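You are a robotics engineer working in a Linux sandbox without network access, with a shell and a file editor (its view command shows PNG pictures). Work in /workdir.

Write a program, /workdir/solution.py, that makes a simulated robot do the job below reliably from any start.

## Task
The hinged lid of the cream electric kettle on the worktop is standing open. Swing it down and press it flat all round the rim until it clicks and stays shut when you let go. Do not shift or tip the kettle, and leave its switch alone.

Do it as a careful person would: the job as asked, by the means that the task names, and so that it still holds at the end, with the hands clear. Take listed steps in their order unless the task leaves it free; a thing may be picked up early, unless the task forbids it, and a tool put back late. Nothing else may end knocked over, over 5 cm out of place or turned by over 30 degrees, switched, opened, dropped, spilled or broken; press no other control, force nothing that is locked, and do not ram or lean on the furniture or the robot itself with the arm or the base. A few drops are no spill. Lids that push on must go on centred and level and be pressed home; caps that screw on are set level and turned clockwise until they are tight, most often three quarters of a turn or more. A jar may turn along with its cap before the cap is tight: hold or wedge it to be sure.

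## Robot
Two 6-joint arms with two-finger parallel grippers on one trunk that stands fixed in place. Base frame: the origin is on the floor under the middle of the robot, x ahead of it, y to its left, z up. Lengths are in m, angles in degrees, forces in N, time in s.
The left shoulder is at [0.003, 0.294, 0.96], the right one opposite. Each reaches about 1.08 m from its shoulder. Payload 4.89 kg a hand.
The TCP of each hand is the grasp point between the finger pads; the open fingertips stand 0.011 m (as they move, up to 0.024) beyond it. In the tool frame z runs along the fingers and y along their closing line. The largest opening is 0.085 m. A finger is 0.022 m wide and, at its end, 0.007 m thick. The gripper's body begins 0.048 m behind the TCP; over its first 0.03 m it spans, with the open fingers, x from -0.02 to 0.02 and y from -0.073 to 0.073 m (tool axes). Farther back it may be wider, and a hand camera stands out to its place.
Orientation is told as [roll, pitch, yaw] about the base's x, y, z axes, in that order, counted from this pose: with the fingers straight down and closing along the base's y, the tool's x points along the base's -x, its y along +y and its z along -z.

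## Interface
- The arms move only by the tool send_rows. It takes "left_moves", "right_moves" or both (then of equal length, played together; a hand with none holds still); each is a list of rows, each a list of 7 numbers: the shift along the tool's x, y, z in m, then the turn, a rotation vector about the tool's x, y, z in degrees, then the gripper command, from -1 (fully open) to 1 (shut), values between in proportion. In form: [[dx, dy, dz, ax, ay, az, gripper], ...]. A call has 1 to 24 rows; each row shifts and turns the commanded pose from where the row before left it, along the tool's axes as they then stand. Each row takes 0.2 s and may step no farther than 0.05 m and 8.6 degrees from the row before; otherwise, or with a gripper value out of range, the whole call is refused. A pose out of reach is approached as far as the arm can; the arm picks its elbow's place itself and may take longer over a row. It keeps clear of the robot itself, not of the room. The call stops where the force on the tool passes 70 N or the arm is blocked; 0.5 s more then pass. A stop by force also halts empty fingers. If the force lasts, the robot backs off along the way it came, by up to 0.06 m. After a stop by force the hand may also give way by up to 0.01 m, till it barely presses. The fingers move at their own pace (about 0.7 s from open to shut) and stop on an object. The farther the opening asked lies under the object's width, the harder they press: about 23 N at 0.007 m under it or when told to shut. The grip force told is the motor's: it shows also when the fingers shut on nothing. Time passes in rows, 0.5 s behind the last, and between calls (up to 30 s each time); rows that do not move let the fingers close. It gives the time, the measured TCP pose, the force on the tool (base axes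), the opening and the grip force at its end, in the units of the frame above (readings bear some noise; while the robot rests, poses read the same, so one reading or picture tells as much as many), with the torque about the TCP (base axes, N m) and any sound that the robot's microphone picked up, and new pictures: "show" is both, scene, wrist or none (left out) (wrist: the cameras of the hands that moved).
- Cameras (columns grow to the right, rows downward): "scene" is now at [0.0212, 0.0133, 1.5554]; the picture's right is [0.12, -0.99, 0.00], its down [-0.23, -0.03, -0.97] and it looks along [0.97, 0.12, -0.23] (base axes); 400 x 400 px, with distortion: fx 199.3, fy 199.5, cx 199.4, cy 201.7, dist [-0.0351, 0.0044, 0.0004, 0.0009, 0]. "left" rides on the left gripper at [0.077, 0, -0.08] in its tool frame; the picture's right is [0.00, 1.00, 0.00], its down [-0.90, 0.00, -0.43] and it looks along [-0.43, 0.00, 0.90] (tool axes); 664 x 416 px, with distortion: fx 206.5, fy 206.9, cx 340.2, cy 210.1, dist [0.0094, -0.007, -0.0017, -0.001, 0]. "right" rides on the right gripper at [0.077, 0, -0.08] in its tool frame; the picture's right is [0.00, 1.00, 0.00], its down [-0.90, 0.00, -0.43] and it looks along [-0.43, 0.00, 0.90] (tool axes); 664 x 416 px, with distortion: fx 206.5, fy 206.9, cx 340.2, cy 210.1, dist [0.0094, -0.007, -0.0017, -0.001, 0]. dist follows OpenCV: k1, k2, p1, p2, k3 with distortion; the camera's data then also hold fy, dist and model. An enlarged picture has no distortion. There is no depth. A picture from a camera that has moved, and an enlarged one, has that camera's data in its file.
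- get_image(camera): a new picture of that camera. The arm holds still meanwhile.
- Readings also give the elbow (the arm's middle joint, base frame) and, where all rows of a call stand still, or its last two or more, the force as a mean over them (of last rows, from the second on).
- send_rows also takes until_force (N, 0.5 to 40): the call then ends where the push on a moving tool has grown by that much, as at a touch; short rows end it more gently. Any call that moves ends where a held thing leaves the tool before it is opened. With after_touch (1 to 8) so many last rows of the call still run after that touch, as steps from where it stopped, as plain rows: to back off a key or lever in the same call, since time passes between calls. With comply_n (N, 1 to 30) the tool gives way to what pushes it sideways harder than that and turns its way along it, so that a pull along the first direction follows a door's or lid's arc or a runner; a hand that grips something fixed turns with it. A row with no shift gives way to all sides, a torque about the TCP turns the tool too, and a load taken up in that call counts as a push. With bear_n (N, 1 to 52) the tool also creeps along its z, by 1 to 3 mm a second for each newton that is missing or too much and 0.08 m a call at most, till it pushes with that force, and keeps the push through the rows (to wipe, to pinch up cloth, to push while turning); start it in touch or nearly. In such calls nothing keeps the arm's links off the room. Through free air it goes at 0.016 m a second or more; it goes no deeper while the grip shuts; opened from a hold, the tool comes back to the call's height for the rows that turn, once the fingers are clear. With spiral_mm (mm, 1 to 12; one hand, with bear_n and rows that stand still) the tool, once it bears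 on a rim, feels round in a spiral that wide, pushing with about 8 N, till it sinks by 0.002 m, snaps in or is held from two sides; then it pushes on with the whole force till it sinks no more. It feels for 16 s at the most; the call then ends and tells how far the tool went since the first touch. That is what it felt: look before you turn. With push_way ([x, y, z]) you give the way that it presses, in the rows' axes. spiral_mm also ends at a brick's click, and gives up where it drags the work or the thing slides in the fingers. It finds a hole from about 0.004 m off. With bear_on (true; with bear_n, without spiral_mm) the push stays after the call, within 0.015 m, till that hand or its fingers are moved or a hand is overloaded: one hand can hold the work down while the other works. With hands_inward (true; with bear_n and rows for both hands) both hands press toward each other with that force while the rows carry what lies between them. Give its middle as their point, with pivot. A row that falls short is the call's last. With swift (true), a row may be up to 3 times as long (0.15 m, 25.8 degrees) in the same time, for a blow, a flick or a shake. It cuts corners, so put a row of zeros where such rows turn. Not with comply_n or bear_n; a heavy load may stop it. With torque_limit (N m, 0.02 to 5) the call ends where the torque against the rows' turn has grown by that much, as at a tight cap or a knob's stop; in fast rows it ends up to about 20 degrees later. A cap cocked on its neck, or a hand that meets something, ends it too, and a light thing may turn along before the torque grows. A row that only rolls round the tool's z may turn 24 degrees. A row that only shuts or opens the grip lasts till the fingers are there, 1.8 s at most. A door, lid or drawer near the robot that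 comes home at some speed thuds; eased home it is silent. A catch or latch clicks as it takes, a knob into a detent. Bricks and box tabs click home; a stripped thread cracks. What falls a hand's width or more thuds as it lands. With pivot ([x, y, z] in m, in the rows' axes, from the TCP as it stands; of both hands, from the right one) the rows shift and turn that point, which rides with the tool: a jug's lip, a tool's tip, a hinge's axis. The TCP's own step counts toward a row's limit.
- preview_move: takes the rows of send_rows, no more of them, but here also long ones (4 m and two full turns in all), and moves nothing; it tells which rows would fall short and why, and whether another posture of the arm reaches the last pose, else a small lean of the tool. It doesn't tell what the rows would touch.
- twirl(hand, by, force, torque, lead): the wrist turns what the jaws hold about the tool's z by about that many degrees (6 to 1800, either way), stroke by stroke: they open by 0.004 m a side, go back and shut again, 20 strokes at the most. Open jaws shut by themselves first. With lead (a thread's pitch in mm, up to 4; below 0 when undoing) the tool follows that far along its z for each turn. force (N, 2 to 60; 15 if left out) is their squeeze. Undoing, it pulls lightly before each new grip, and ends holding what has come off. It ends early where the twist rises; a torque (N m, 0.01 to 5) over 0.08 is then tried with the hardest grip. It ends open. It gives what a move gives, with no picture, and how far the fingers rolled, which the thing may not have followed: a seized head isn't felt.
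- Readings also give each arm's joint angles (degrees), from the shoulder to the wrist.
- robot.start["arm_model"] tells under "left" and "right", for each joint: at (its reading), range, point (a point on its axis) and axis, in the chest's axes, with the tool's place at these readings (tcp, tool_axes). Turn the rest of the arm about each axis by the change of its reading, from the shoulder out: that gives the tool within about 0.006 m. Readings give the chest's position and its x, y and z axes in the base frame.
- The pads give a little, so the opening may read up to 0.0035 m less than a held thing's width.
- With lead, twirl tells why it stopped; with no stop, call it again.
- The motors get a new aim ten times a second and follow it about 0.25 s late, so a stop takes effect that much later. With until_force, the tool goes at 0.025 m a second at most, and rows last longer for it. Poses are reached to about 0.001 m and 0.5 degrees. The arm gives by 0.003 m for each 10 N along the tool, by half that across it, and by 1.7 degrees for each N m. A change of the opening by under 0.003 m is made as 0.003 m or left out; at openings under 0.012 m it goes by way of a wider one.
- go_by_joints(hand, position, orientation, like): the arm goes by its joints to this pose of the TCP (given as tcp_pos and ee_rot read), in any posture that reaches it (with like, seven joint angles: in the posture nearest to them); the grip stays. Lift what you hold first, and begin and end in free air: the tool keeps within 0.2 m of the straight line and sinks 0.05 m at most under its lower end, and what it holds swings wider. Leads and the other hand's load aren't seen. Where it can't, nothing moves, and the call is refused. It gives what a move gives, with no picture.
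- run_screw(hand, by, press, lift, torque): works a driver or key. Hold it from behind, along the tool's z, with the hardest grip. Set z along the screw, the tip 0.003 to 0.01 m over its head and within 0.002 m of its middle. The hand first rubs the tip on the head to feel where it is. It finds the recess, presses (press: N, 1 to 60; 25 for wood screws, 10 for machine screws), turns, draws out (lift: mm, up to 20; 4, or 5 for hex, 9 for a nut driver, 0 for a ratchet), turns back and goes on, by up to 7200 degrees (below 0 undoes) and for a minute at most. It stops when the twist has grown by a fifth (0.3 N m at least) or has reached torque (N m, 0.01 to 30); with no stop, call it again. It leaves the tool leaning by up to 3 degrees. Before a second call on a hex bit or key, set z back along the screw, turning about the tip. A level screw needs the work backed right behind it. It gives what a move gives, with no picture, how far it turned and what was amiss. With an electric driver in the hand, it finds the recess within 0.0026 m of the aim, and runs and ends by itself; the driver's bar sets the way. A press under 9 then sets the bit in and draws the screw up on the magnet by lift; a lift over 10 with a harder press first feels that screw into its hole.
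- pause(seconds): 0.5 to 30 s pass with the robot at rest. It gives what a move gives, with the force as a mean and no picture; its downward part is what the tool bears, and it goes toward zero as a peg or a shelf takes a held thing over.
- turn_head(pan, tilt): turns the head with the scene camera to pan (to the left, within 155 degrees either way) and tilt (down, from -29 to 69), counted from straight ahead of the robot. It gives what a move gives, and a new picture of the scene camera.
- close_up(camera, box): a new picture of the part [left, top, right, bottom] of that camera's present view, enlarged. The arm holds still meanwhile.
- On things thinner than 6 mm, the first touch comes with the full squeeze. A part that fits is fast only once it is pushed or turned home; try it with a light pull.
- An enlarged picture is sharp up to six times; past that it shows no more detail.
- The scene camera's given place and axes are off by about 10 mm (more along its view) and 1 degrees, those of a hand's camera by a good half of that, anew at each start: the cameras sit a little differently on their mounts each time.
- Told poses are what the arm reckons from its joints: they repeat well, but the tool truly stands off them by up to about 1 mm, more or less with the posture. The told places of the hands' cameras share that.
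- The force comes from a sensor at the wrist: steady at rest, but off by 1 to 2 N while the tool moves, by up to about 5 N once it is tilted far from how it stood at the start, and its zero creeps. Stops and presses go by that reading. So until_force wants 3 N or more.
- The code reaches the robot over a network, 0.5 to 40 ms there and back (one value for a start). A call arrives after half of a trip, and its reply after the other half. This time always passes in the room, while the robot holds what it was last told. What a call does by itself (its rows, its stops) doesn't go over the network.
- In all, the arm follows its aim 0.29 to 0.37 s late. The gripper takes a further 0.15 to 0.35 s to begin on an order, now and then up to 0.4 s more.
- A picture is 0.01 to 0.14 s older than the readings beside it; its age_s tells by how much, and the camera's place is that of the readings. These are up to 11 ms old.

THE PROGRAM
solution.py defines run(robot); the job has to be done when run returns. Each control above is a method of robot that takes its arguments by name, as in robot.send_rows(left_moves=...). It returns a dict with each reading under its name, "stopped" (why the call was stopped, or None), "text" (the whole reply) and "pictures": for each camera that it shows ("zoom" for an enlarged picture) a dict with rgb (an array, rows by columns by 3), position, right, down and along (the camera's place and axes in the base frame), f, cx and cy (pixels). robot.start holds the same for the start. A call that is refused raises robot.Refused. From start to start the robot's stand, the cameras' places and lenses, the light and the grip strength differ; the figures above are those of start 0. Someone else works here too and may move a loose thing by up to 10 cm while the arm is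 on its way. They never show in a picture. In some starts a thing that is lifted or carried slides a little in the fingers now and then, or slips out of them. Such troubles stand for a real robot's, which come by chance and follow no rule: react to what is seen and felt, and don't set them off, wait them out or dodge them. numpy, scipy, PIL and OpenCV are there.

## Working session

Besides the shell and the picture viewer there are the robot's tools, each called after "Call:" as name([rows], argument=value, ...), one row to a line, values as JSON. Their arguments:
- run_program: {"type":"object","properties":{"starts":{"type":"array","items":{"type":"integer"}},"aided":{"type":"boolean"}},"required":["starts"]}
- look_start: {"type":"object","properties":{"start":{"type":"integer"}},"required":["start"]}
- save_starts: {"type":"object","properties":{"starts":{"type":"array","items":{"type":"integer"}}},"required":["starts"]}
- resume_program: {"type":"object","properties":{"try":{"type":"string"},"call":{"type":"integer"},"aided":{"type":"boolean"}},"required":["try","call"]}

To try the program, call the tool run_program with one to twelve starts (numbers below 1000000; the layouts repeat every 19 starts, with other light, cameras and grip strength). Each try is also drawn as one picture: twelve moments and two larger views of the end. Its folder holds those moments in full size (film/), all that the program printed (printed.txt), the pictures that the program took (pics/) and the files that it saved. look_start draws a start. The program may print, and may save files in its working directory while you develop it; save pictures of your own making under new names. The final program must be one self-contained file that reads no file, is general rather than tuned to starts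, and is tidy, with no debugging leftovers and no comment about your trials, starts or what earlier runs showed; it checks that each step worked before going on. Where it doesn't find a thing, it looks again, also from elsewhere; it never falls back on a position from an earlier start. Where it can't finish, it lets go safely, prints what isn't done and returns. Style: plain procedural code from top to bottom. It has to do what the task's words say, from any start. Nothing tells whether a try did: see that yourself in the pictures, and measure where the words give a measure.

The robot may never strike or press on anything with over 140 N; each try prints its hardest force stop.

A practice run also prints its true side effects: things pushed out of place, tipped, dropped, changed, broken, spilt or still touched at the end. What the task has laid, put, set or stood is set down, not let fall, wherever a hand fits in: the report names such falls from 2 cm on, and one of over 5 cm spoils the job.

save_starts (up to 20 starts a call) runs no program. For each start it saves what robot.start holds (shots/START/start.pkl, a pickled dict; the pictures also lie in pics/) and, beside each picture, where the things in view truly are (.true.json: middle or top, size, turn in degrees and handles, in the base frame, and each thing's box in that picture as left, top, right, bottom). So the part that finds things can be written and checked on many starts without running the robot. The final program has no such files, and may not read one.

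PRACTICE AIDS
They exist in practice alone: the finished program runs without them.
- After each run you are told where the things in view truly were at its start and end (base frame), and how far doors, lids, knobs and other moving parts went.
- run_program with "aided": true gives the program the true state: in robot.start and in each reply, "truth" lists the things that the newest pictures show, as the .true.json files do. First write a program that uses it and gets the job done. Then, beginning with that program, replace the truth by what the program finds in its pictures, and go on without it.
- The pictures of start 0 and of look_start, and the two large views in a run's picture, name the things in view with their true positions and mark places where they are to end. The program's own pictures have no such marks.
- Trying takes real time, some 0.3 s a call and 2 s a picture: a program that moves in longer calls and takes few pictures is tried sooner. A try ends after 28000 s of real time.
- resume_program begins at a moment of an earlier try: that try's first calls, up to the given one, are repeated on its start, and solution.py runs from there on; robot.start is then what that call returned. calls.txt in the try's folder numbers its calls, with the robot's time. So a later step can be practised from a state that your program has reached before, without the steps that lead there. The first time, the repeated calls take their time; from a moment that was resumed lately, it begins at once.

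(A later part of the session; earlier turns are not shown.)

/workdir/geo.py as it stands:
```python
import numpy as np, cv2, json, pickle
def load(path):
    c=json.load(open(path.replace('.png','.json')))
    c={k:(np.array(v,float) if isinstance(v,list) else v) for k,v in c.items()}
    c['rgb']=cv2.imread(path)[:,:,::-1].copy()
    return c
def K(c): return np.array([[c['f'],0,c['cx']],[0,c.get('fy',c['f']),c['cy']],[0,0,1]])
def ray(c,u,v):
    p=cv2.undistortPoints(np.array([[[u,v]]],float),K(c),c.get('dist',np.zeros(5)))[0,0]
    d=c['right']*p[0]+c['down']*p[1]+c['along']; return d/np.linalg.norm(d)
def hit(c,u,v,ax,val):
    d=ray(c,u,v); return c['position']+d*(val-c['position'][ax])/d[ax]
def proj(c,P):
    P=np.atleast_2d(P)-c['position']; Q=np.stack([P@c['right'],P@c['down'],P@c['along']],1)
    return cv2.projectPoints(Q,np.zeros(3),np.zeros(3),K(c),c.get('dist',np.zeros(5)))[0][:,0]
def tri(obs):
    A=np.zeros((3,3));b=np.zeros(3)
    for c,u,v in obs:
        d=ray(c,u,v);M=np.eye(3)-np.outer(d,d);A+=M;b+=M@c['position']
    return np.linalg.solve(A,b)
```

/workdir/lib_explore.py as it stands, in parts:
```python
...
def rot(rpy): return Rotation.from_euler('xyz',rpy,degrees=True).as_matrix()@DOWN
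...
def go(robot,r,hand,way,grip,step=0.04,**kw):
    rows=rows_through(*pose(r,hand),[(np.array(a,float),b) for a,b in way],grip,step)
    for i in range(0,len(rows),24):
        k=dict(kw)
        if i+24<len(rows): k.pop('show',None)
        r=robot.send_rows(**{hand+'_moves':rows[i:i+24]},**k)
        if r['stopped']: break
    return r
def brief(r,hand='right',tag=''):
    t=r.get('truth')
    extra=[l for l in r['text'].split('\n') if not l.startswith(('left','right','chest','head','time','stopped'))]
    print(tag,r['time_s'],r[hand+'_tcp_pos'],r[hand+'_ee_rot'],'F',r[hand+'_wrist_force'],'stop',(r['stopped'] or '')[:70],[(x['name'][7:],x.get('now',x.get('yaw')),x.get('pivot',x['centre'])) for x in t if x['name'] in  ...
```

View /workdir/tmp/a.png

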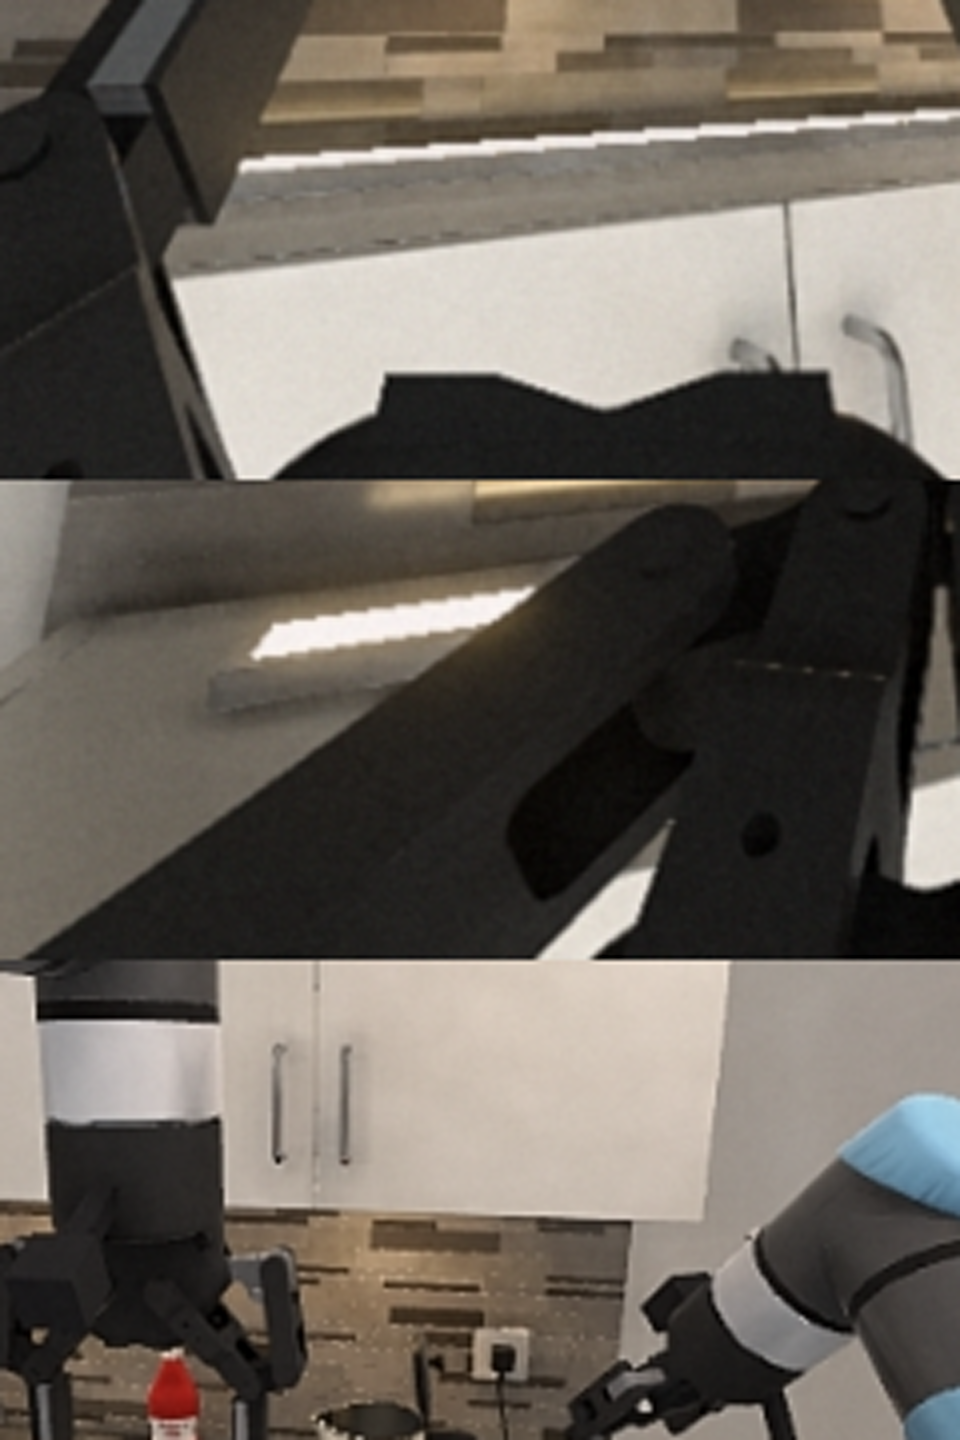

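```bash
cd /workdir; python -c "
from geo import *
a=load('runs/004_start0/pics/001_right.png');s=load('runs/004_start0/pics/001_scene.png')
print(tri([(a,180+786/4,296+203/4),(s,120+316/4,130+(1208-960)/4)]))
print(tri([(a,180+852/4,296+323/4),(s,120+280/4,130+(1158-960)/4)]))
"
cat lib_explore.py > solution.py; cat >> solution.py <<'EOF'
def project(c,P):
    Q=(np.atleast_2d(P)-c['position'])@np.array([c['right'],c['down'],c['along']]).T
    K=np.array([[c['f'],0,c['cx']],[0,c.get('fy',c['f']),c['cy']],[0,0,1]])
    return cv2.projectPoints(Q,np.zeros(3),np.zeros(3),K,np.array(c.get('dist',np.zeros(5)),float))[0][:,0]
def zoom(robot,name,c,C):
    a=np.radians(np.arange(0,360,30))
    P=np.vstack([C+np.c_[0.11*np.cos(a),0.11*np.sin(a),a*0+z] for z in (-0.2,0.13)])
    uv=project(c,P); h,w=c['rgb'].shape[:2]
    lo=np.clip(uv.min(0),0,[w,h]); hi=np.clip(uv.max(0),0,[w,h])
    return robot.close_up(camera=name,box=[int(lo[0]),int(lo[1]),int(hi[0]),int(hi[1])])['pictures']['zoom']
def run(robot):
    r=robot.start
    H=np.array(r['truth'][0]['pivot']); C=H+[0,0.062,-0.003]
    D={'H':H,'start':r['pictures'],'open':[],'shut':[]}
    D['scene']=zoom(robot,'scene',r['pictures']['scene'],C)
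    def look(r,h,d,up,key):
        R=rot((0,-50,h)); cam=C+[-d*np.cos(np.radians(h)),-d*np.sin(np.radians(h)),up]
        r=go(robot,r,'right',[(cam-R@[0.077,0,-0.08],R)],1,show='wrist'); brief(r,tag='look'); print(r['right_joint angles'])
        D[key].append(zoom(robot,'right',r['pictures']['right'],C))
        return r
    r=look(r,0,0.36,0.17,'open')
    r=look(r,40,0.34,0.17,'open')
    R=rot((0,-50,26))
    def at(th,U=0.09,N=0.016,X=-0.025):
        t=np.radians(th)
        return H+U*np.array([0,np.cos(t),np.sin(t)])+N*np.array([0,-np.sin(t),np.cos(t)])+[X,0,0]-0.024*R[:,2]
    r=go(robot,r,'right',[(at(82,N=0.06),R)],1,show='wrist'); brief(r,tag='pre')
    D['near']=r['pictures']['right']
    r=go(robot,r,'right',[(at(t),R) for t in (90,80,70,60,50)],1,step=0.01,until_force=6,show='wrist'); brief(r,tag='swing')
    r=look(r,26,0.24,0.07,'shut')
    r=look(r,10,0.34,0.17,'shut')
    pickle.dump(D,open('data.pkl','wb'))
EOF
```

```text
[0.90987127 0.12858045 1.38683067]
[0.91207637 0.16993998 1.44377662]
```

Call:
run_program(starts=[0,1,2,3,4,5,6,7,10,11,13,16], aided=true)

```text
start 0: the program ran to its end; ended at 13 s after 11 calls; force stops 0; side effects: none; picture: runs/008_start0/film.png
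truly, at the start (base frame, m): kettle lid middle [0.921, 0.004, 1.186], turned to 82.0 degrees (shut 0.0, open 82.0)
truly, at the end (base frame, m): kettle lid middle [0.921, 0.054, 1.129], turned to -0.0 degrees (shut 0.0, open 82.0); kettle switch middle [0.823, 0.002, 0.952], turned to 0.0 degrees (shut 0.0, open 14.0); kettle middle [0.92, 0.026, 1.028], turned -90.0 degrees; kettle base middle [0.92, 0.058, 0.925], turned -90.0 degrees
truly, parts that move: kettle lid turns from 0 (shut) to 82 (open) degrees: 82 at the start, -0 to 82 on the way, -0 at the end; kettle switch turns from 0 (shut) to 14 (open) degrees: 0 at the start, 0 to 0 on the way, 0 at the end
look 2.7 [0.6705, 0.0586, 1.3039] [-0.3, -49.9, 0.0] F [0.9, -0.8, 1.5] stop  [('lid', 82.0, [0.92, -0.004, 1.129]), ('', -90.0, [0.92, 0.026, 1.028])] []
[36.4, 22.8, 0.0, 61.5, 127.8, 117.2, 25.5]
look 4.5 [0.7445, -0.0898, 1.3038] [-0.3, -50.3, 40.4] F [-0.5, 1.1, 0.8] stop  [('lid', 82.0, [0.92, -0.004, 1.129]), ('', -90.0, [0.92, 0.026, 1.028])] []
[7.9, 14.2, 0.0, 73.7, 133.5, 65.8, -22.1]
pre 6.0 [0.8791, -0.0587, 1.2412] [0.3, -49.6, 25.9] F [0.0, -0.6, 0.8] stop  [('lid', 82.0, [0.92, -0.004, 1.129]), ('', -90.0, [0.92, 0.026, 1.028])] []
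swing 10.4 [0.8794, 0.033, 1.2229] [-0.1, -50.2, 26.1] F [0.4, -0.1, 1.2] stop  [('lid', -0.0, [0.92, -0.004, 1.129]), ('', -90.0, [0.92, 0.026, 1.028])] ['heard: click']
look 11.7 [0.8035, 0.002, 1.2035] [0.0, -50.4, 26.1] F [0.2, -0.3, 0.7] stop  [('lid', -0.0, [0.92, -0.004, 1.129]), ('', -90.0, [0.92, 0.026, 1.028])] []
[19.0, 28.5, 0.0, 69.2, 147.9, 84.6, -4.5]
look 13.2 [0.6948, 0.0186, 1.3051] [0.3, -49.5, 9.6] F [1.4, 0.4, 0.8] stop  [('lid', -0.0, [0.92, -0.004, 1.129]), ('', -90.0, [0.92, 0.026, 1.028])] []
[29.2, 18.6, 0.0, 67.6, 134.1, 104.4, 13.0]

start 1: the program ran to its end; ended at 13 s after 11 calls; force stops 0; side effects: none; picture: runs/008_start1/film.png
truly, at the start (base frame, m): kettle lid middle [0.821, 0.004, 1.186], turned to 82.0 degrees (shut 0.0, open 82.0)
truly, at the end (base frame, m): kettle lid middle [0.821, 0.054, 1.129], turned to -0.0 degrees (shut 0.0, open 82.0); kettle switch middle [0.723, 0.002, 0.952], turned to 0.0 degrees (shut 0.0, open 14.0); kettle middle [0.82, 0.026, 1.028], turned -90.0 degrees; kettle base middle [0.82, 0.058, 0.925], turned -90.0 degrees
truly, parts that move: kettle lid turns from 0 (shut) to 82 (open) degrees: 82 at the start, -0 to 82 on the way, -0 at the end; kettle switch turns from 0 (shut) to 14 (open) degrees: 0 at the start, 0 to 0 on the way, 0 at the end
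look 2.3 [0.5703, 0.0572, 1.3046] [0.1, -49.7, -0.3] F [-0.6, 1.0, 2.8] stop  [('lid', 82.0, [0.82, -0.004, 1.129]), ('', -90.0, [0.82, 0.026, 1.028])] []
[42.3, 13.0, 0.0, 73.9, 127.9, 121.0, 30.7]
look 4.1 [0.6452, -0.0881, 1.3036] [-0.2, -50.4, 40.5] F [-0.1, -0.1, 4.1] stop  [('lid', 82.0, [0.82, -0.004, 1.129]), ('', -90.0, [0.82, 0.026, 1.028])] []
[9.7, 1.4, 0.0, 88.5, 136.1, 67.0, -20.7]
pre 5.6 [0.7784, -0.0596, 1.2414] [0.1, -49.7, 25.8] F [-0.4, 0.9, 3.7] stop  [('lid', 82.0, [0.82, -0.004, 1.129]), ('', -90.0, [0.82, 0.026, 1.028])] []
swing 10.1 [0.7789, 0.0335, 1.2233] [-0.2, -50.2, 26.0] F [0.2, 0.2, 3.8] stop  [('lid', -0.0, [0.82, -0.004, 1.129]), ('', -90.0, [0.82, 0.026, 1.028])] ['heard: click']
look 11.3 [0.704, 0.0012, 1.2038] [0.1, -50.1, 26.3] F [-0.1, 1.0, 3.0] stop  [('lid', -0.0, [0.82, -0.004, 1.129]), ('', -90.0, [0.82, 0.026, 1.028])] []
[22.1, 16.8, 0.0, 85.6, 152.5, 86.8, -2.7]
look 12.9 [0.5948, 0.019, 1.3037] [0.0, -49.9, 9.7] F [0.0, 0.9, 2.7] stop  [('lid', -0.0, [0.82, -0.004, 1.129]), ('', -90.0, [0.82, 0.026, 1.028])] []
[34.7, 8.3, 0.0, 80.8, 136.3, 108.8, 16.7]

start 2: the program ran to its end; ended at 13 s after 11 calls; force stops 0; side effects: none; picture: runs/008_start2/film.png
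truly, at the start (base frame, m): kettle lid middle [0.871, 0.005, 1.186], turned to 82.0 degrees (shut 0.0, open 82.0)
truly, at the end (base frame, m): kettle lid middle [0.871, 0.055, 1.129], turned to -0.0 degrees (shut 0.0, open 82.0); kettle switch middle [0.773, 0.003, 0.952], turned to 0.0 degrees (shut 0.0, open 14.0); kettle middle [0.87, 0.027, 1.028], turned -90.0 degrees; kettle base middle [0.87, 0.058, 0.925], turned -90.0 degrees
truly, parts that move: kettle lid turns from 0 (shut) to 82 (open) degrees: 82 at the start, -0 to 82 on the way, -0 at the end; kettle switch turns from 0 (shut) to 14 (open) degrees: 0 at the start, 0 to 0 on the way, 0 at the end
look 2.4 [0.6207, 0.058, 1.3039] [-0.2, -49.8, -0.1] F [-0.8, 0.7, -2.4] stop  [('lid', 82.0, [0.87, -0.004, 1.129]), ('', -90.0, [0.87, 0.027, 1.028])] []
[39.2, 17.7, 0.0, 68.2, 128.3, 119.1, 27.9]
look 4.3 [0.6946, -0.0891, 1.3044] [0.0, -50.5, 40.4] F [-1.1, 2.6, -3.0] stop  [('lid', 82.0, [0.87, -0.004, 1.129]), ('', -90.0, [0.87, 0.027, 1.028])] []
[8.6, 7.7, 0.0, 81.6, 135.1, 66.1, -21.5]
pre 5.8 [0.8288, -0.0598, 1.2413] [-0.2, -49.8, 26.0] F [-1.0, 1.3, -2.5] stop  [('lid', 82.0, [0.87, -0.004, 1.129]), ('', -90.0, [0.87, 0.027, 1.028])] []
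swing 10.3 [0.8287, 0.0333, 1.2231] [-0.2, -49.9, 25.9] F [-0.7, 1.3, -2.9] stop  [('lid', -0.0, [0.87, -0.004, 1.129]), ('', -90.0, [0.87, 0.027, 1.028])] ['heard: click']
look 11.5 [0.7533, 0.0017, 1.2033] [-0.3, -50.1, 26.5] F [-0.7, 2.0, -2.4] stop  [('lid', -0.0, [0.87, -0.004, 1.129]), ('', -90.0, [0.87, 0.027, 1.028])] []
[20.5, 22.5, 0.0, 77.9, 150.4, 85.7, -3.8]
look 13.0 [0.6453, 0.0178, 1.3041] [0.1, -49.8, 9.8] F [-0.5, 1.4, -3.5] stop  [('lid', -0.0, [0.87, -0.004, 1.129]), ('', -90.0, [0.87, 0.027, 1.028])] []
[31.7, 13.2, 0.0, 75.0, 135.9, 106.4, 14.5]

start 3: the program ran to its end; ended at 14 s after 11 calls; force stops 0; side effects: none; picture: runs/008_start3/film.png
truly, at the start (base frame, m): kettle lid middle [0.921, 0.004, 1.186], turned to 82.0 degrees (shut 0.0, open 82.0)
truly, at the end (base frame, m): kettle lid middle [0.921, 0.054, 1.129], turned to -0.0 degrees (shut 0.0, open 82.0); kettle switch middle [0.823, 0.002, 0.952], turned to 0.0 degrees (shut 0.0, open 14.0); kettle middle [0.92, 0.026, 1.028], turned -90.0 degrees; kettle base middle [0.92, 0.058, 0.925], turned -90.0 degrees
truly, parts that move: kettle lid turns from 0 (shut) to 82 (open) degrees: 82 at the start, -0 to 82 on the way, -0 at the end; kettle switch turns from 0 (shut) to 14 (open) degrees: 0 at the start, 0 to 0 on the way, 0 at the end
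look 3.0 [0.6708, 0.0576, 1.3034] [0.1, -49.8, -0.3] F [2.3, -0.8, -0.9] stop  [('lid', 82.0, [0.92, -0.004, 1.129]), ('', -90.0, [0.92, 0.026, 1.028])] []
[36.2, 22.7, 0.0, 61.6, 127.9, 116.9, 25.5]
look 5.0 [0.7452, -0.0893, 1.3043] [-0.4, -50.1, 40.6] F [2.4, -1.4, -2.6] stop  [('lid', 82.0, [0.92, -0.004, 1.129]), ('', -90.0, [0.92, 0.026, 1.028])] []
[8.0, 14.3, 0.0, 73.2, 132.9, 66.0, -22.3]
pre 6.6 [0.8779, -0.0586, 1.2422] [-0.3, -50.0, 26.4] F [2.3, -1.1, -1.9] stop  [('lid', 82.0, [0.92, -0.004, 1.129]), ('', -90.0, [0.92, 0.026, 1.028])] []
swing 11.1 [0.8792, 0.0334, 1.2233] [0.2, -50.1, 25.6] F [3.3, -2.4, -2.0] stop  [('lid', -0.0, [0.92, -0.004, 1.129]), ('', -90.0, [0.92, 0.026, 1.028])] ['heard: click']
look 12.5 [0.8036, 0.0013, 1.2041] [0.2, -50.3, 25.6] F [3.1, -1.2, -2.8] stop  [('lid', -0.0, [0.92, -0.004, 1.129]), ('', -90.0, [0.92, 0.026, 1.028])] []
[19.0, 28.5, 0.0, 69.0, 147.6, 84.7, -4.2]
look 14.0 [0.6945, 0.0182, 1.3038] [-0.3, -49.7, 10.5] F [2.7, -1.5, -2.3] stop  [('lid', -0.0, [0.92, -0.004, 1.129]), ('', -90.0, [0.92, 0.026, 1.028])] []
[29.1, 18.5, 0.0, 68.2, 134.8, 104.4, 12.3]

start 4: the program ran to its end; ended at 14 s after 11 calls; force stops 0; side effects: none; picture: runs/008_start4/film.png
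truly, at the start (base frame, m): kettle lid middle [0.821, 0.004, 1.186], turned to 82.0 degrees (shut 0.0, open 82.0)
truly, at the end (base frame, m): kettle lid middle [0.821, 0.054, 1.129], turned to -0.0 degrees (shut 0.0, open 82.0); kettle switch middle [0.723, 0.002, 0.952], turned to 0.0 degrees (shut 0.0, open 14.0); kettle middle [0.82, 0.026, 1.028], turned -90.0 degrees; kettle base middle [0.82, 0.058, 0.925], turned -90.0 degrees
truly, parts that move: kettle lid turns from 0 (shut) to 82 (open) degrees: 82 at the start, -0 to 82 on the way, -0 at the end; kettle switch turns from 0 (shut) to 14 (open) degrees: 0 at the start, 0 to 0 on the way, 0 at the end
look 2.8 [0.5708, 0.0585, 1.3036] [0.0, -50.0, 0.0] F [-0.9, 0.1, 0.0] stop  [('lid', 82.0, [0.82, -0.004, 1.129]), ('', -90.0, [0.82, 0.026, 1.028])] []
[42.4, 13.1, 0.0, 74.0, 128.4, 121.1, 30.5]
look 4.8 [0.6443, -0.0899, 1.3045] [0.1, -50.3, 39.8] F [-1.4, -0.6, 0.1] stop  [('lid', 82.0, [0.82, -0.004, 1.129]), ('', -90.0, [0.82, 0.026, 1.028])] []
[9.6, 1.2, 0.0, 88.5, 135.8, 67.1, -20.4]
pre 6.3 [0.7779, -0.0581, 1.2408] [-0.3, -49.6, 26.3] F [-1.6, 0.0, -0.6] stop  [('lid', 82.0, [0.82, -0.004, 1.129]), ('', -90.0, [0.82, 0.026, 1.028])] []
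swing 10.8 [0.7787, 0.0333, 1.2242] [0.4, -50.0, 25.8] F [-0.9, -0.7, -0.5] stop  [('lid', -0.0, [0.82, -0.004, 1.129]), ('', -90.0, [0.82, 0.026, 1.028])] ['heard: click']
look 12.1 [0.7038, 0.0011, 1.2023] [-0.3, -50.2, 26.3] F [-1.3, -0.2, -0.6] stop  [('lid', -0.0, [0.82, -0.004, 1.129]), ('', -90.0, [0.82, 0.026, 1.028])] []
[22.3, 16.9, 0.0, 85.8, 152.9, 87.2, -2.6]
look 13.6 [0.595, 0.0185, 1.3038] [-0.4, -50.0, 10.1] F [-0.9, -0.4, -0.8] stop  [('lid', -0.0, [0.82, -0.004, 1.129]), ('', -90.0, [0.82, 0.026, 1.028])] []
[34.8, 8.3, 0.0, 80.9, 136.4, 109.0, 16.5]

start 5: the program ran to its end; ended at 13 s after 11 calls; force stops 0; side effects: none; picture: runs/008_start5/film.png
truly, at the start (base frame, m): kettle lid middle [0.871, 0.004, 1.186], turned to 82.0 degrees (shut 0.0, open 82.0)
truly, at the end (base frame, m): kettle lid middle [0.871, 0.054, 1.129], turned to -0.0 degrees (shut 0.0, open 82.0); kettle switch middle [0.773, 0.002, 0.952], turned to 0.0 degrees (shut 0.0, open 14.0); kettle middle [0.87, 0.026, 1.028], turned -90.0 degrees; kettle base middle [0.87, 0.058, 0.925], turned -90.0 degrees
truly, parts that move: kettle lid turns from 0 (shut) to 82 (open) degrees: 82 at the start, -0 to 82 on the way, -0 at the end; kettle switch turns from 0 (shut) to 14 (open) degrees: 0 at the start, 0 to 0 on the way, 0 at the end
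look 2.3 [0.6205, 0.0576, 1.3041] [0.0, -49.8, -0.3] F [1.8, -0.9, -0.1] stop  [('lid', 82.0, [0.87, -0.004, 1.129]), ('', -90.0, [0.87, 0.026, 1.028])] []
[39.1, 17.6, 0.0, 68.4, 128.5, 119.0, 27.9]
look 4.2 [0.6956, -0.0887, 1.3041] [-0.4, -50.1, 40.7] F [-0.6, -0.4, 0.0] stop  [('lid', 82.0, [0.87, -0.004, 1.129]), ('', -90.0, [0.87, 0.026, 1.028])] []
[8.7, 7.9, 0.0, 81.1, 134.6, 66.4, -21.8]
pre 5.7 [0.8285, -0.0583, 1.2415] [0.2, -50.0, 25.8] F [0.1, -0.2, 0.3] stop  [('lid', 82.0, [0.87, -0.004, 1.129]), ('', -90.0, [0.87, 0.026, 1.028])] []
swing 10.2 [0.8289, 0.0325, 1.2233] [0.2, -50.1, 25.7] F [-0.5, -1.0, 0.0] stop  [('lid', -0.0, [0.87, -0.004, 1.129]), ('', -90.0, [0.87, 0.026, 1.028])] ['heard: click']
look 11.4 [0.7538, 0.0017, 1.2045] [0.1, -50.4, 25.7] F [0.3, -0.7, -0.3] stop  [('lid', -0.0, [0.87, -0.004, 1.129]), ('', -90.0, [0.87, 0.026, 1.028])] []
[20.6, 22.5, 0.0, 77.9, 150.6, 85.9, -3.3]
look 12.9 [0.6454, 0.0181, 1.3036] [-0.4, -49.6, 10.5] F [1.4, -1.0, -0.7] stop  [('lid', -0.0, [0.87, -0.004, 1.129]), ('', -90.0, [0.87, 0.026, 1.028])] []
[31.6, 13.2, 0.0, 74.9, 135.7, 106.3, 14.1]

start 6: the program ran to its end; ended at 16 s after 11 calls; force stops 0; side effects: none; picture: runs/008_start6/film.png
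truly, at the start (base frame, m): kettle lid middle [0.921, 0.004, 1.186], turned to 82.0 degrees (shut 0.0, open 82.0)
truly, at the end (base frame, m): kettle lid middle [0.921, 0.054, 1.129], turned to -0.0 degrees (shut 0.0, open 82.0); kettle switch middle [0.823, 0.002, 0.952], turned to 0.0 degrees (shut 0.0, open 14.0); kettle middle [0.92, 0.026, 1.028], turned -90.0 degrees; kettle base middle [0.92, 0.058, 0.925], turned -90.0 degrees
truly, parts that move: kettle lid turns from 0 (shut) to 82 (open) degrees: 82 at the start, -0 to 82 on the way, -0 at the end; kettle switch turns from 0 (shut) to 14 (open) degrees: 0 at the start, 0 to 0 on the way, 0 at the end
look 3.5 [0.6711, 0.057, 1.3035] [0.1, -50.0, -0.2] F [1.3, -1.5, -2.6] stop  [('lid', 82.0, [0.92, -0.004, 1.129]), ('', -90.0, [0.92, 0.026, 1.028])] []
[36.2, 22.6, 0.0, 62.0, 128.5, 116.9, 25.3]
look 6.3 [0.7445, -0.0883, 1.3033] [-0.2, -50.0, 40.3] F [1.4, -0.9, -2.0] stop  [('lid', 82.0, [0.92, -0.004, 1.129]), ('', -90.0, [0.92, 0.026, 1.028])] []
[8.1, 14.3, 0.0, 73.3, 132.9, 66.1, -22.0]
pre 7.7 [0.8785, -0.0579, 1.2428] [0.2, -49.9, 26.0] F [0.4, -0.7, -2.1] stop  [('lid', 82.0, [0.92, -0.004, 1.129]), ('', -90.0, [0.92, 0.026, 1.028])] []
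swing 13.0 [0.8787, 0.0324, 1.2232] [0.1, -50.1, 26.0] F [1.4, -1.7, -2.3] stop  [('lid', -0.0, [0.92, -0.004, 1.129]), ('', -90.0, [0.92, 0.026, 1.028])] ['heard: click']
look 14.3 [0.8038, 0.0013, 1.2029] [0.1, -50.2, 25.9] F [1.8, 0.0, -1.5] stop  [('lid', -0.0, [0.92, -0.004, 1.129]), ('', -90.0, [0.92, 0.026, 1.028])] []
[18.9, 28.5, 0.0, 69.2, 147.7, 84.5, -4.5]
look 15.8 [0.6946, 0.0182, 1.3043] [-0.2, -49.9, 10.2] F [1.9, -1.0, -2.2] stop  [('lid', -0.0, [0.92, -0.004, 1.129]), ('', -90.0, [0.92, 0.026, 1.028])] []
[29.2, 18.5, 0.0, 68.2, 135.0, 104.6, 12.5]

start 7: the program ran to its end; ended at 13 s after 11 calls; force stops 0; side effects: none; picture: runs/008_start7/film.png
truly, at the start (base frame, m): kettle lid middle [0.821, 0.004, 1.186], turned to 82.0 degrees (shut 0.0, open 82.0)
truly, at the end (base frame, m): kettle lid middle [0.821, 0.054, 1.129], turned to -0.0 degrees (shut 0.0, open 82.0); kettle switch middle [0.723, 0.002, 0.952], turned to 0.0 degrees (shut 0.0, open 14.0); kettle middle [0.82, 0.026, 1.028], turned -90.0 degrees; kettle base middle [0.82, 0.058, 0.925], turned -90.0 degrees
truly, parts that move: kettle lid turns from 0 (shut) to 82 (open) degrees: 82 at the start, -0 to 82 on the way, -0 at the end; kettle switch turns from 0 (shut) to 14 (open) degrees: 0 at the start, 0 to 0 on the way, 0 at the end
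look 2.3 [0.57, 0.0578, 1.3041] [-0.1, -49.9, 0.0] F [-0.7, 1.2, 1.3] stop  [('lid', 82.0, [0.82, -0.004, 1.129]), ('', -90.0, [0.82, 0.026, 1.028])] []
[42.4, 13.0, 0.0, 74.0, 128.2, 121.1, 30.5]
look 4.2 [0.6454, -0.0894, 1.303] [0.3, -50.3, 39.9] F [-1.2, 1.2, -0.2] stop  [('lid', 82.0, [0.82, -0.004, 1.129]), ('', -90.0, [0.82, 0.026, 1.028])] []
[9.5, 1.4, 0.0, 88.5, 135.9, 66.8, -20.6]
pre 5.6 [0.778, -0.0591, 1.2417] [-0.3, -49.8, 26.1] F [-1.3, 1.2, 0.4] stop  [('lid', 82.0, [0.82, -0.004, 1.129]), ('', -90.0, [0.82, 0.026, 1.028])] []
swing 10.2 [0.7789, 0.0331, 1.2235] [-0.3, -49.9, 26.0] F [-1.1, 0.8, 0.1] stop  [('lid', -0.0, [0.82, -0.004, 1.129]), ('', -90.0, [0.82, 0.026, 1.028])] ['heard: click']
look 11.4 [0.7039, 0.0015, 1.2031] [0.3, -50.4, 26.0] F [-1.0, 0.8, 0.1] stop  [('lid', -0.0, [0.82, -0.004, 1.129]), ('', -90.0, [0.82, 0.026, 1.028])] []
[22.1, 16.8, 0.0, 85.9, 153.0, 86.7, -2.5]
look 12.9 [0.595, 0.0175, 1.3047] [0.1, -49.9, 10.1] F [-0.9, 1.2, 0.4] stop  [('lid', -0.0, [0.82, -0.004, 1.129]), ('', -90.0, [0.82, 0.026, 1.028])] []
[34.5, 8.1, 0.0, 80.9, 136.3, 108.3, 16.3]

start 10: the program ran to its end; ended at 13 s after 11 calls; force stops 0; side effects: none; picture: runs/008_start10/film.png
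truly, at the start (base frame, m): kettle lid middle [0.871, 0.004, 1.186], turned to 82.0 degrees (shut 0.0, open 82.0)
truly, at the end (base frame, m): kettle lid middle [0.871, 0.054, 1.129], turned to -0.0 degrees (shut 0.0, open 82.0); kettle switch middle [0.773, 0.002, 0.952], turned to 0.0 degrees (shut 0.0, open 14.0); kettle middle [0.87, 0.026, 1.028], turned -90.0 degrees; kettle base middle [0.87, 0.058, 0.925], turned -90.0 degrees
truly, parts that move: kettle lid turns from 0 (shut) to 82 (open) degrees: 82 at the start, -0 to 82 on the way, -0 at the end; kettle switch turns from 0 (shut) to 14 (open) degrees: 0 at the start, 0 to 0 on the way, 0 at the end
look 2.4 [0.6204, 0.0577, 1.3042] [-0.1, -49.6, -0.2] F [-1.7, -1.5, -1.5] stop  [('lid', 82.0, [0.87, -0.004, 1.129]), ('', -90.0, [0.87, 0.026, 1.028])] []
[39.1, 17.7, 0.0, 68.1, 127.9, 119.0, 28.0]
look 4.3 [0.6952, -0.0887, 1.3042] [-0.2, -50.6, 40.3] F [-0.9, -1.8, -2.4] stop  [('lid', 82.0, [0.87, -0.004, 1.129]), ('', -90.0, [0.87, 0.026, 1.028])] []
[8.7, 7.7, 0.0, 81.6, 135.4, 66.3, -21.3]
pre 5.8 [0.8286, -0.0587, 1.2408] [-0.3, -49.7, 26.4] F [-1.6, -2.3, -2.1] stop  [('lid', 82.0, [0.87, -0.004, 1.129]), ('', -90.0, [0.87, 0.026, 1.028])] []
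swing 10.3 [0.8292, 0.0334, 1.2238] [0.2, -50.0, 25.9] F [-0.9, -2.0, -2.1] stop  [('lid', -0.0, [0.87, -0.004, 1.129]), ('', -90.0, [0.87, 0.026, 1.028])] ['heard: click']
look 11.7 [0.7541, 0.0019, 1.2035] [0.2, -50.2, 25.9] F [-1.0, -1.7, -2.0] stop  [('lid', -0.0, [0.87, -0.004, 1.129]), ('', -90.0, [0.87, 0.026, 1.028])] []
[20.5, 22.6, 0.0, 77.8, 150.5, 85.6, -3.5]
look 13.2 [0.6442, 0.0181, 1.303] [-0.7, -50.0, 10.3] F [-1.3, -0.8, -1.6] stop  [('lid', -0.0, [0.87, -0.004, 1.129]), ('', -90.0, [0.87, 0.026, 1.028])] []
[31.9, 13.2, 0.0, 75.2, 136.1, 107.0, 14.3]

start 11: the program ran to its end; ended at 13 s after 11 calls; force stops 0; side effects: none; picture: runs/008_start11/film.png
truly, at the start (base frame, m): kettle lid middle [0.871, 0.004, 1.186], turned to 82.0 degrees (shut 0.0, open 82.0)
truly, at the end (base frame, m): kettle lid middle [0.871, 0.054, 1.129], turned to -0.0 degrees (shut 0.0, open 82.0); kettle switch middle [0.773, 0.002, 0.952], turned to 0.0 degrees (shut 0.0, open 14.0); kettle middle [0.87, 0.026, 1.028], turned -90.0 degrees; kettle base middle [0.87, 0.058, 0.925], turned -90.0 degrees
truly, parts that move: kettle lid turns from 0 (shut) to 82 (open) degrees: 82 at the start, -0 to 82 on the way, -0 at the end; kettle switch turns from 0 (shut) to 14 (open) degrees: 0 at the start, 0 to 0 on the way, 0 at the end
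look 2.5 [0.6201, 0.0578, 1.3046] [0.3, -50.0, -0.2] F [-0.4, 0.2, 0.7] stop  [('lid', 82.0, [0.87, -0.004, 1.129]), ('', -90.0, [0.87, 0.026, 1.028])] []
[39.1, 17.5, 0.0, 68.6, 128.9, 118.8, 27.7]
look 4.4 [0.6949, -0.0888, 1.3044] [-0.7, -50.0, 40.5] F [0.3, 0.8, 0.1] stop  [('lid', 82.0, [0.87, -0.004, 1.129]), ('', -90.0, [0.87, 0.026, 1.028])] []
[8.9, 7.8, 0.0, 81.1, 134.5, 67.0, -21.5]
pre 5.8 [0.8285, -0.0582, 1.2404] [0.4, -49.8, 25.7] F [-0.4, 0.6, 0.6] stop  [('lid', 82.0, [0.87, -0.004, 1.129]), ('', -90.0, [0.87, 0.026, 1.028])] []
swing 10.3 [0.8288, 0.0332, 1.2238] [0.4, -50.0, 25.6] F [0.4, 0.2, 0.3] stop  [('lid', -0.0, [0.87, -0.004, 1.129]), ('', -90.0, [0.87, 0.026, 1.028])] ['heard: click']
look 11.6 [0.7536, 0.001, 1.2039] [-0.7, -50.3, 26.4] F [0.5, 0.6, -0.2] stop  [('lid', -0.0, [0.87, -0.004, 1.129]), ('', -90.0, [0.87, 0.026, 1.028])] []
[20.6, 22.4, 0.0, 78.0, 150.7, 86.2, -3.7]
look 13.0 [0.6456, 0.0174, 1.3031] [0.0, -49.8, 10.3] F [1.1, 0.8, -0.4] stop  [('lid', -0.0, [0.87, -0.004, 1.129]), ('', -90.0, [0.87, 0.026, 1.028])] []
[31.5, 13.1, 0.0, 75.2, 136.1, 106.1, 14.1]

start 13: the program ran to its end; ended at 13 s after 11 calls; force stops 0; side effects: none; picture: runs/008_start13/film.png
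truly, at the start (base frame, m): kettle lid middle [0.871, 0.004, 1.186], turned to 82.0 degrees (shut 0.0, open 82.0)
truly, at the end (base frame, m): kettle lid middle [0.871, 0.054, 1.129], turned to -0.0 degrees (shut 0.0, open 82.0); kettle switch middle [0.773, 0.002, 0.952], turned to 0.0 degrees (shut 0.0, open 14.0); kettle middle [0.87, 0.026, 1.028], turned -90.0 degrees; kettle base middle [0.87, 0.058, 0.925], turned -90.0 degrees
truly, parts that move: kettle lid turns from 0 (shut) to 82 (open) degrees: 82 at the start, -0 to 82 on the way, -0 at the end; kettle switch turns from 0 (shut) to 14 (open) degrees: 0 at the start, 0 to 0 on the way, 0 at the end
look 2.7 [0.6204, 0.0577, 1.3038] [-0.1, -49.7, -0.1] F [0.0, -0.9, -0.5] stop  [('lid', 82.0, [0.87, -0.004, 1.129]), ('', -90.0, [0.87, 0.026, 1.028])] []
[39.1, 17.7, 0.0, 68.2, 128.2, 118.9, 27.9]
look 4.5 [0.6952, -0.089, 1.3041] [-0.2, -50.7, 40.4] F [-1.0, 0.7, -1.9] stop  [('lid', 82.0, [0.87, -0.004, 1.129]), ('', -90.0, [0.87, 0.026, 1.028])] []
[8.6, 7.7, 0.0, 81.7, 135.5, 66.2, -21.4]
pre 6.0 [0.8283, -0.0592, 1.2406] [-0.4, -49.5, 26.4] F [-0.8, 0.3, -0.8] stop  [('lid', 82.0, [0.87, -0.004, 1.129]), ('', -90.0, [0.87, 0.026, 1.028])] []
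swing 10.5 [0.8294, 0.0335, 1.2239] [0.1, -49.9, 25.9] F [-0.5, 0.6, -1.3] stop  [('lid', -0.0, [0.87, -0.004, 1.129]), ('', -90.0, [0.87, 0.026, 1.028])] ['heard: click']
look 11.8 [0.7536, 0.0018, 1.204] [0.1, -50.1, 25.9] F [1.0, 0.5, -1.0] stop  [('lid', -0.0, [0.87, -0.004, 1.129]), ('', -90.0, [0.87, 0.026, 1.028])] []
[20.5, 22.5, 0.0, 77.8, 150.3, 85.8, -3.4]
look 13.2 [0.6448, 0.0184, 1.3024] [-0.1, -50.1, 10.0] F [0.4, 0.2, -0.9] stop  [('lid', -0.0, [0.87, -0.004, 1.129]), ('', -90.0, [0.87, 0.026, 1.028])] []
[31.8, 13.2, 0.0, 75.4, 136.6, 106.7, 14.4]

start 16: the program ran to its end; ended at 13 s after 11 calls; force stops 0; side effects: none; picture: runs/008_start16/film.png
truly, at the start (base frame, m): kettle lid middle [0.871, 0.004, 1.186], turned to 82.0 degrees (shut 0.0, open 82.0)
truly, at the end (base frame, m): kettle lid middle [0.871, 0.054, 1.129], turned to -0.0 degrees (shut 0.0, open 82.0); kettle switch middle [0.773, 0.002, 0.952], turned to 0.0 degrees (shut 0.0, open 14.0); kettle middle [0.87, 0.026, 1.028], turned -90.0 degrees; kettle base middle [0.87, 0.058, 0.925], turned -90.0 degrees
truly, parts that move: kettle lid turns from 0 (shut) to 82 (open) degrees: 82 at the start, -0 to 82 on the way, -0 at the end; kettle switch turns from 0 (shut) to 14 (open) degrees: 0 at the start, 0 to 0 on the way, 0 at the end
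look 2.3 [0.6199, 0.0576, 1.304] [-0.4, -49.9, 0.3] F [-2.7, 0.6, 1.3] stop  [('lid', 82.0, [0.87, -0.004, 1.129]), ('', -90.0, [0.87, 0.026, 1.028])] []
[39.2, 17.6, 0.0, 68.5, 128.6, 119.1, 27.6]
look 4.2 [0.6948, -0.0891, 1.3034] [0.0, -50.3, 40.2] F [-3.7, 1.7, 0.5] stop  [('lid', 82.0, [0.87, -0.004, 1.129]), ('', -90.0, [0.87, 0.026, 1.028])] []
[8.7, 7.7, 0.0, 81.5, 135.0, 66.3, -21.4]
pre 5.6 [0.8289, -0.059, 1.2409] [-0.1, -49.7, 25.9] F [-2.9, 1.6, 1.2] stop  [('lid', 82.0, [0.87, -0.004, 1.129]), ('', -90.0, [0.87, 0.026, 1.028])] []
swing 10.1 [0.829, 0.0327, 1.2235] [0.1, -50.5, 25.7] F [-2.9, 1.0, 1.1] stop  [('lid', -0.0, [0.87, -0.004, 1.129]), ('', -90.0, [0.87, 0.026, 1.028])] ['heard: click']
look 11.4 [0.7533, 0.0012, 1.2045] [0.1, -50.0, 26.1] F [-2.7, 1.4, 0.3] stop  [('lid', -0.0, [0.87, -0.004, 1.129]), ('', -90.0, [0.87, 0.026, 1.028])] []
[20.4, 22.4, 0.0, 77.8, 150.0, 85.5, -3.7]
look 12.8 [0.6451, 0.0184, 1.3037] [0.0, -49.9, 10.2] F [-1.8, 1.8, 0.3] stop  [('lid', -0.0, [0.87, -0.004, 1.129]), ('', -90.0, [0.87, 0.026, 1.028])] []
[31.6, 13.1, 0.0, 75.2, 136.2, 106.2, 14.2]
```

```bash
cd /workdir; ls runs/008_start0 runs/008_start0/pics | tr '\n' ' '; cat > data.py <<'EOF'
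import pickle,glob,numpy as np
def all_data():
    out={}
    for f in sorted(glob.glob('/workdir/runs/008_start*/**/data.pkl',recursive=True)):
        out[int(f.split('start')[1].split('/')[0])]=pickle.load(open(f,'rb'))
    return dict(sorted(out.items()))
EOF
python -c "
from data import *; import cv2
D=all_data(); print(D.keys())
rows=[]
for k in (0,2,6,10,13):
    d=D[k]; ims=[d['scene']]+d['open']+d['shut']
    rows.append(np.hstack([cv2.resize(c['rgb'][:400,(c['rgb'].shape[1]-400)//2:][:,:400,::-1],(340,340)) for c in ims]))
cv2.imwrite('tmp/a.png',np.vstack(rows))"
```

```text
runs/008_start0: calls.txt data.pkl film film.png pics printed.txt solution.py  runs/008_start0/pics: 000_left.json 000_left.png 000_right.json 000_right.png 000_scene.json 000_scene.png 001_zoom.json 001_zoom.png 002_right.json 002_right.png 003_zoom.json 003_zoom.png 004_right.json 004_right.png 005_zoom.json 005_zoom.png 006_right.json 006_right.png 008_right.json 008_right.png 009_right.json 009_right.png 011_zoom.json 011_zoom.png 012_right.json 012_right.png 013_zoom.json 013_zoom.png dict_keys([0, 1, 2, 3, 4, 5, 6, 7, 10, 11, 13, 16])
```

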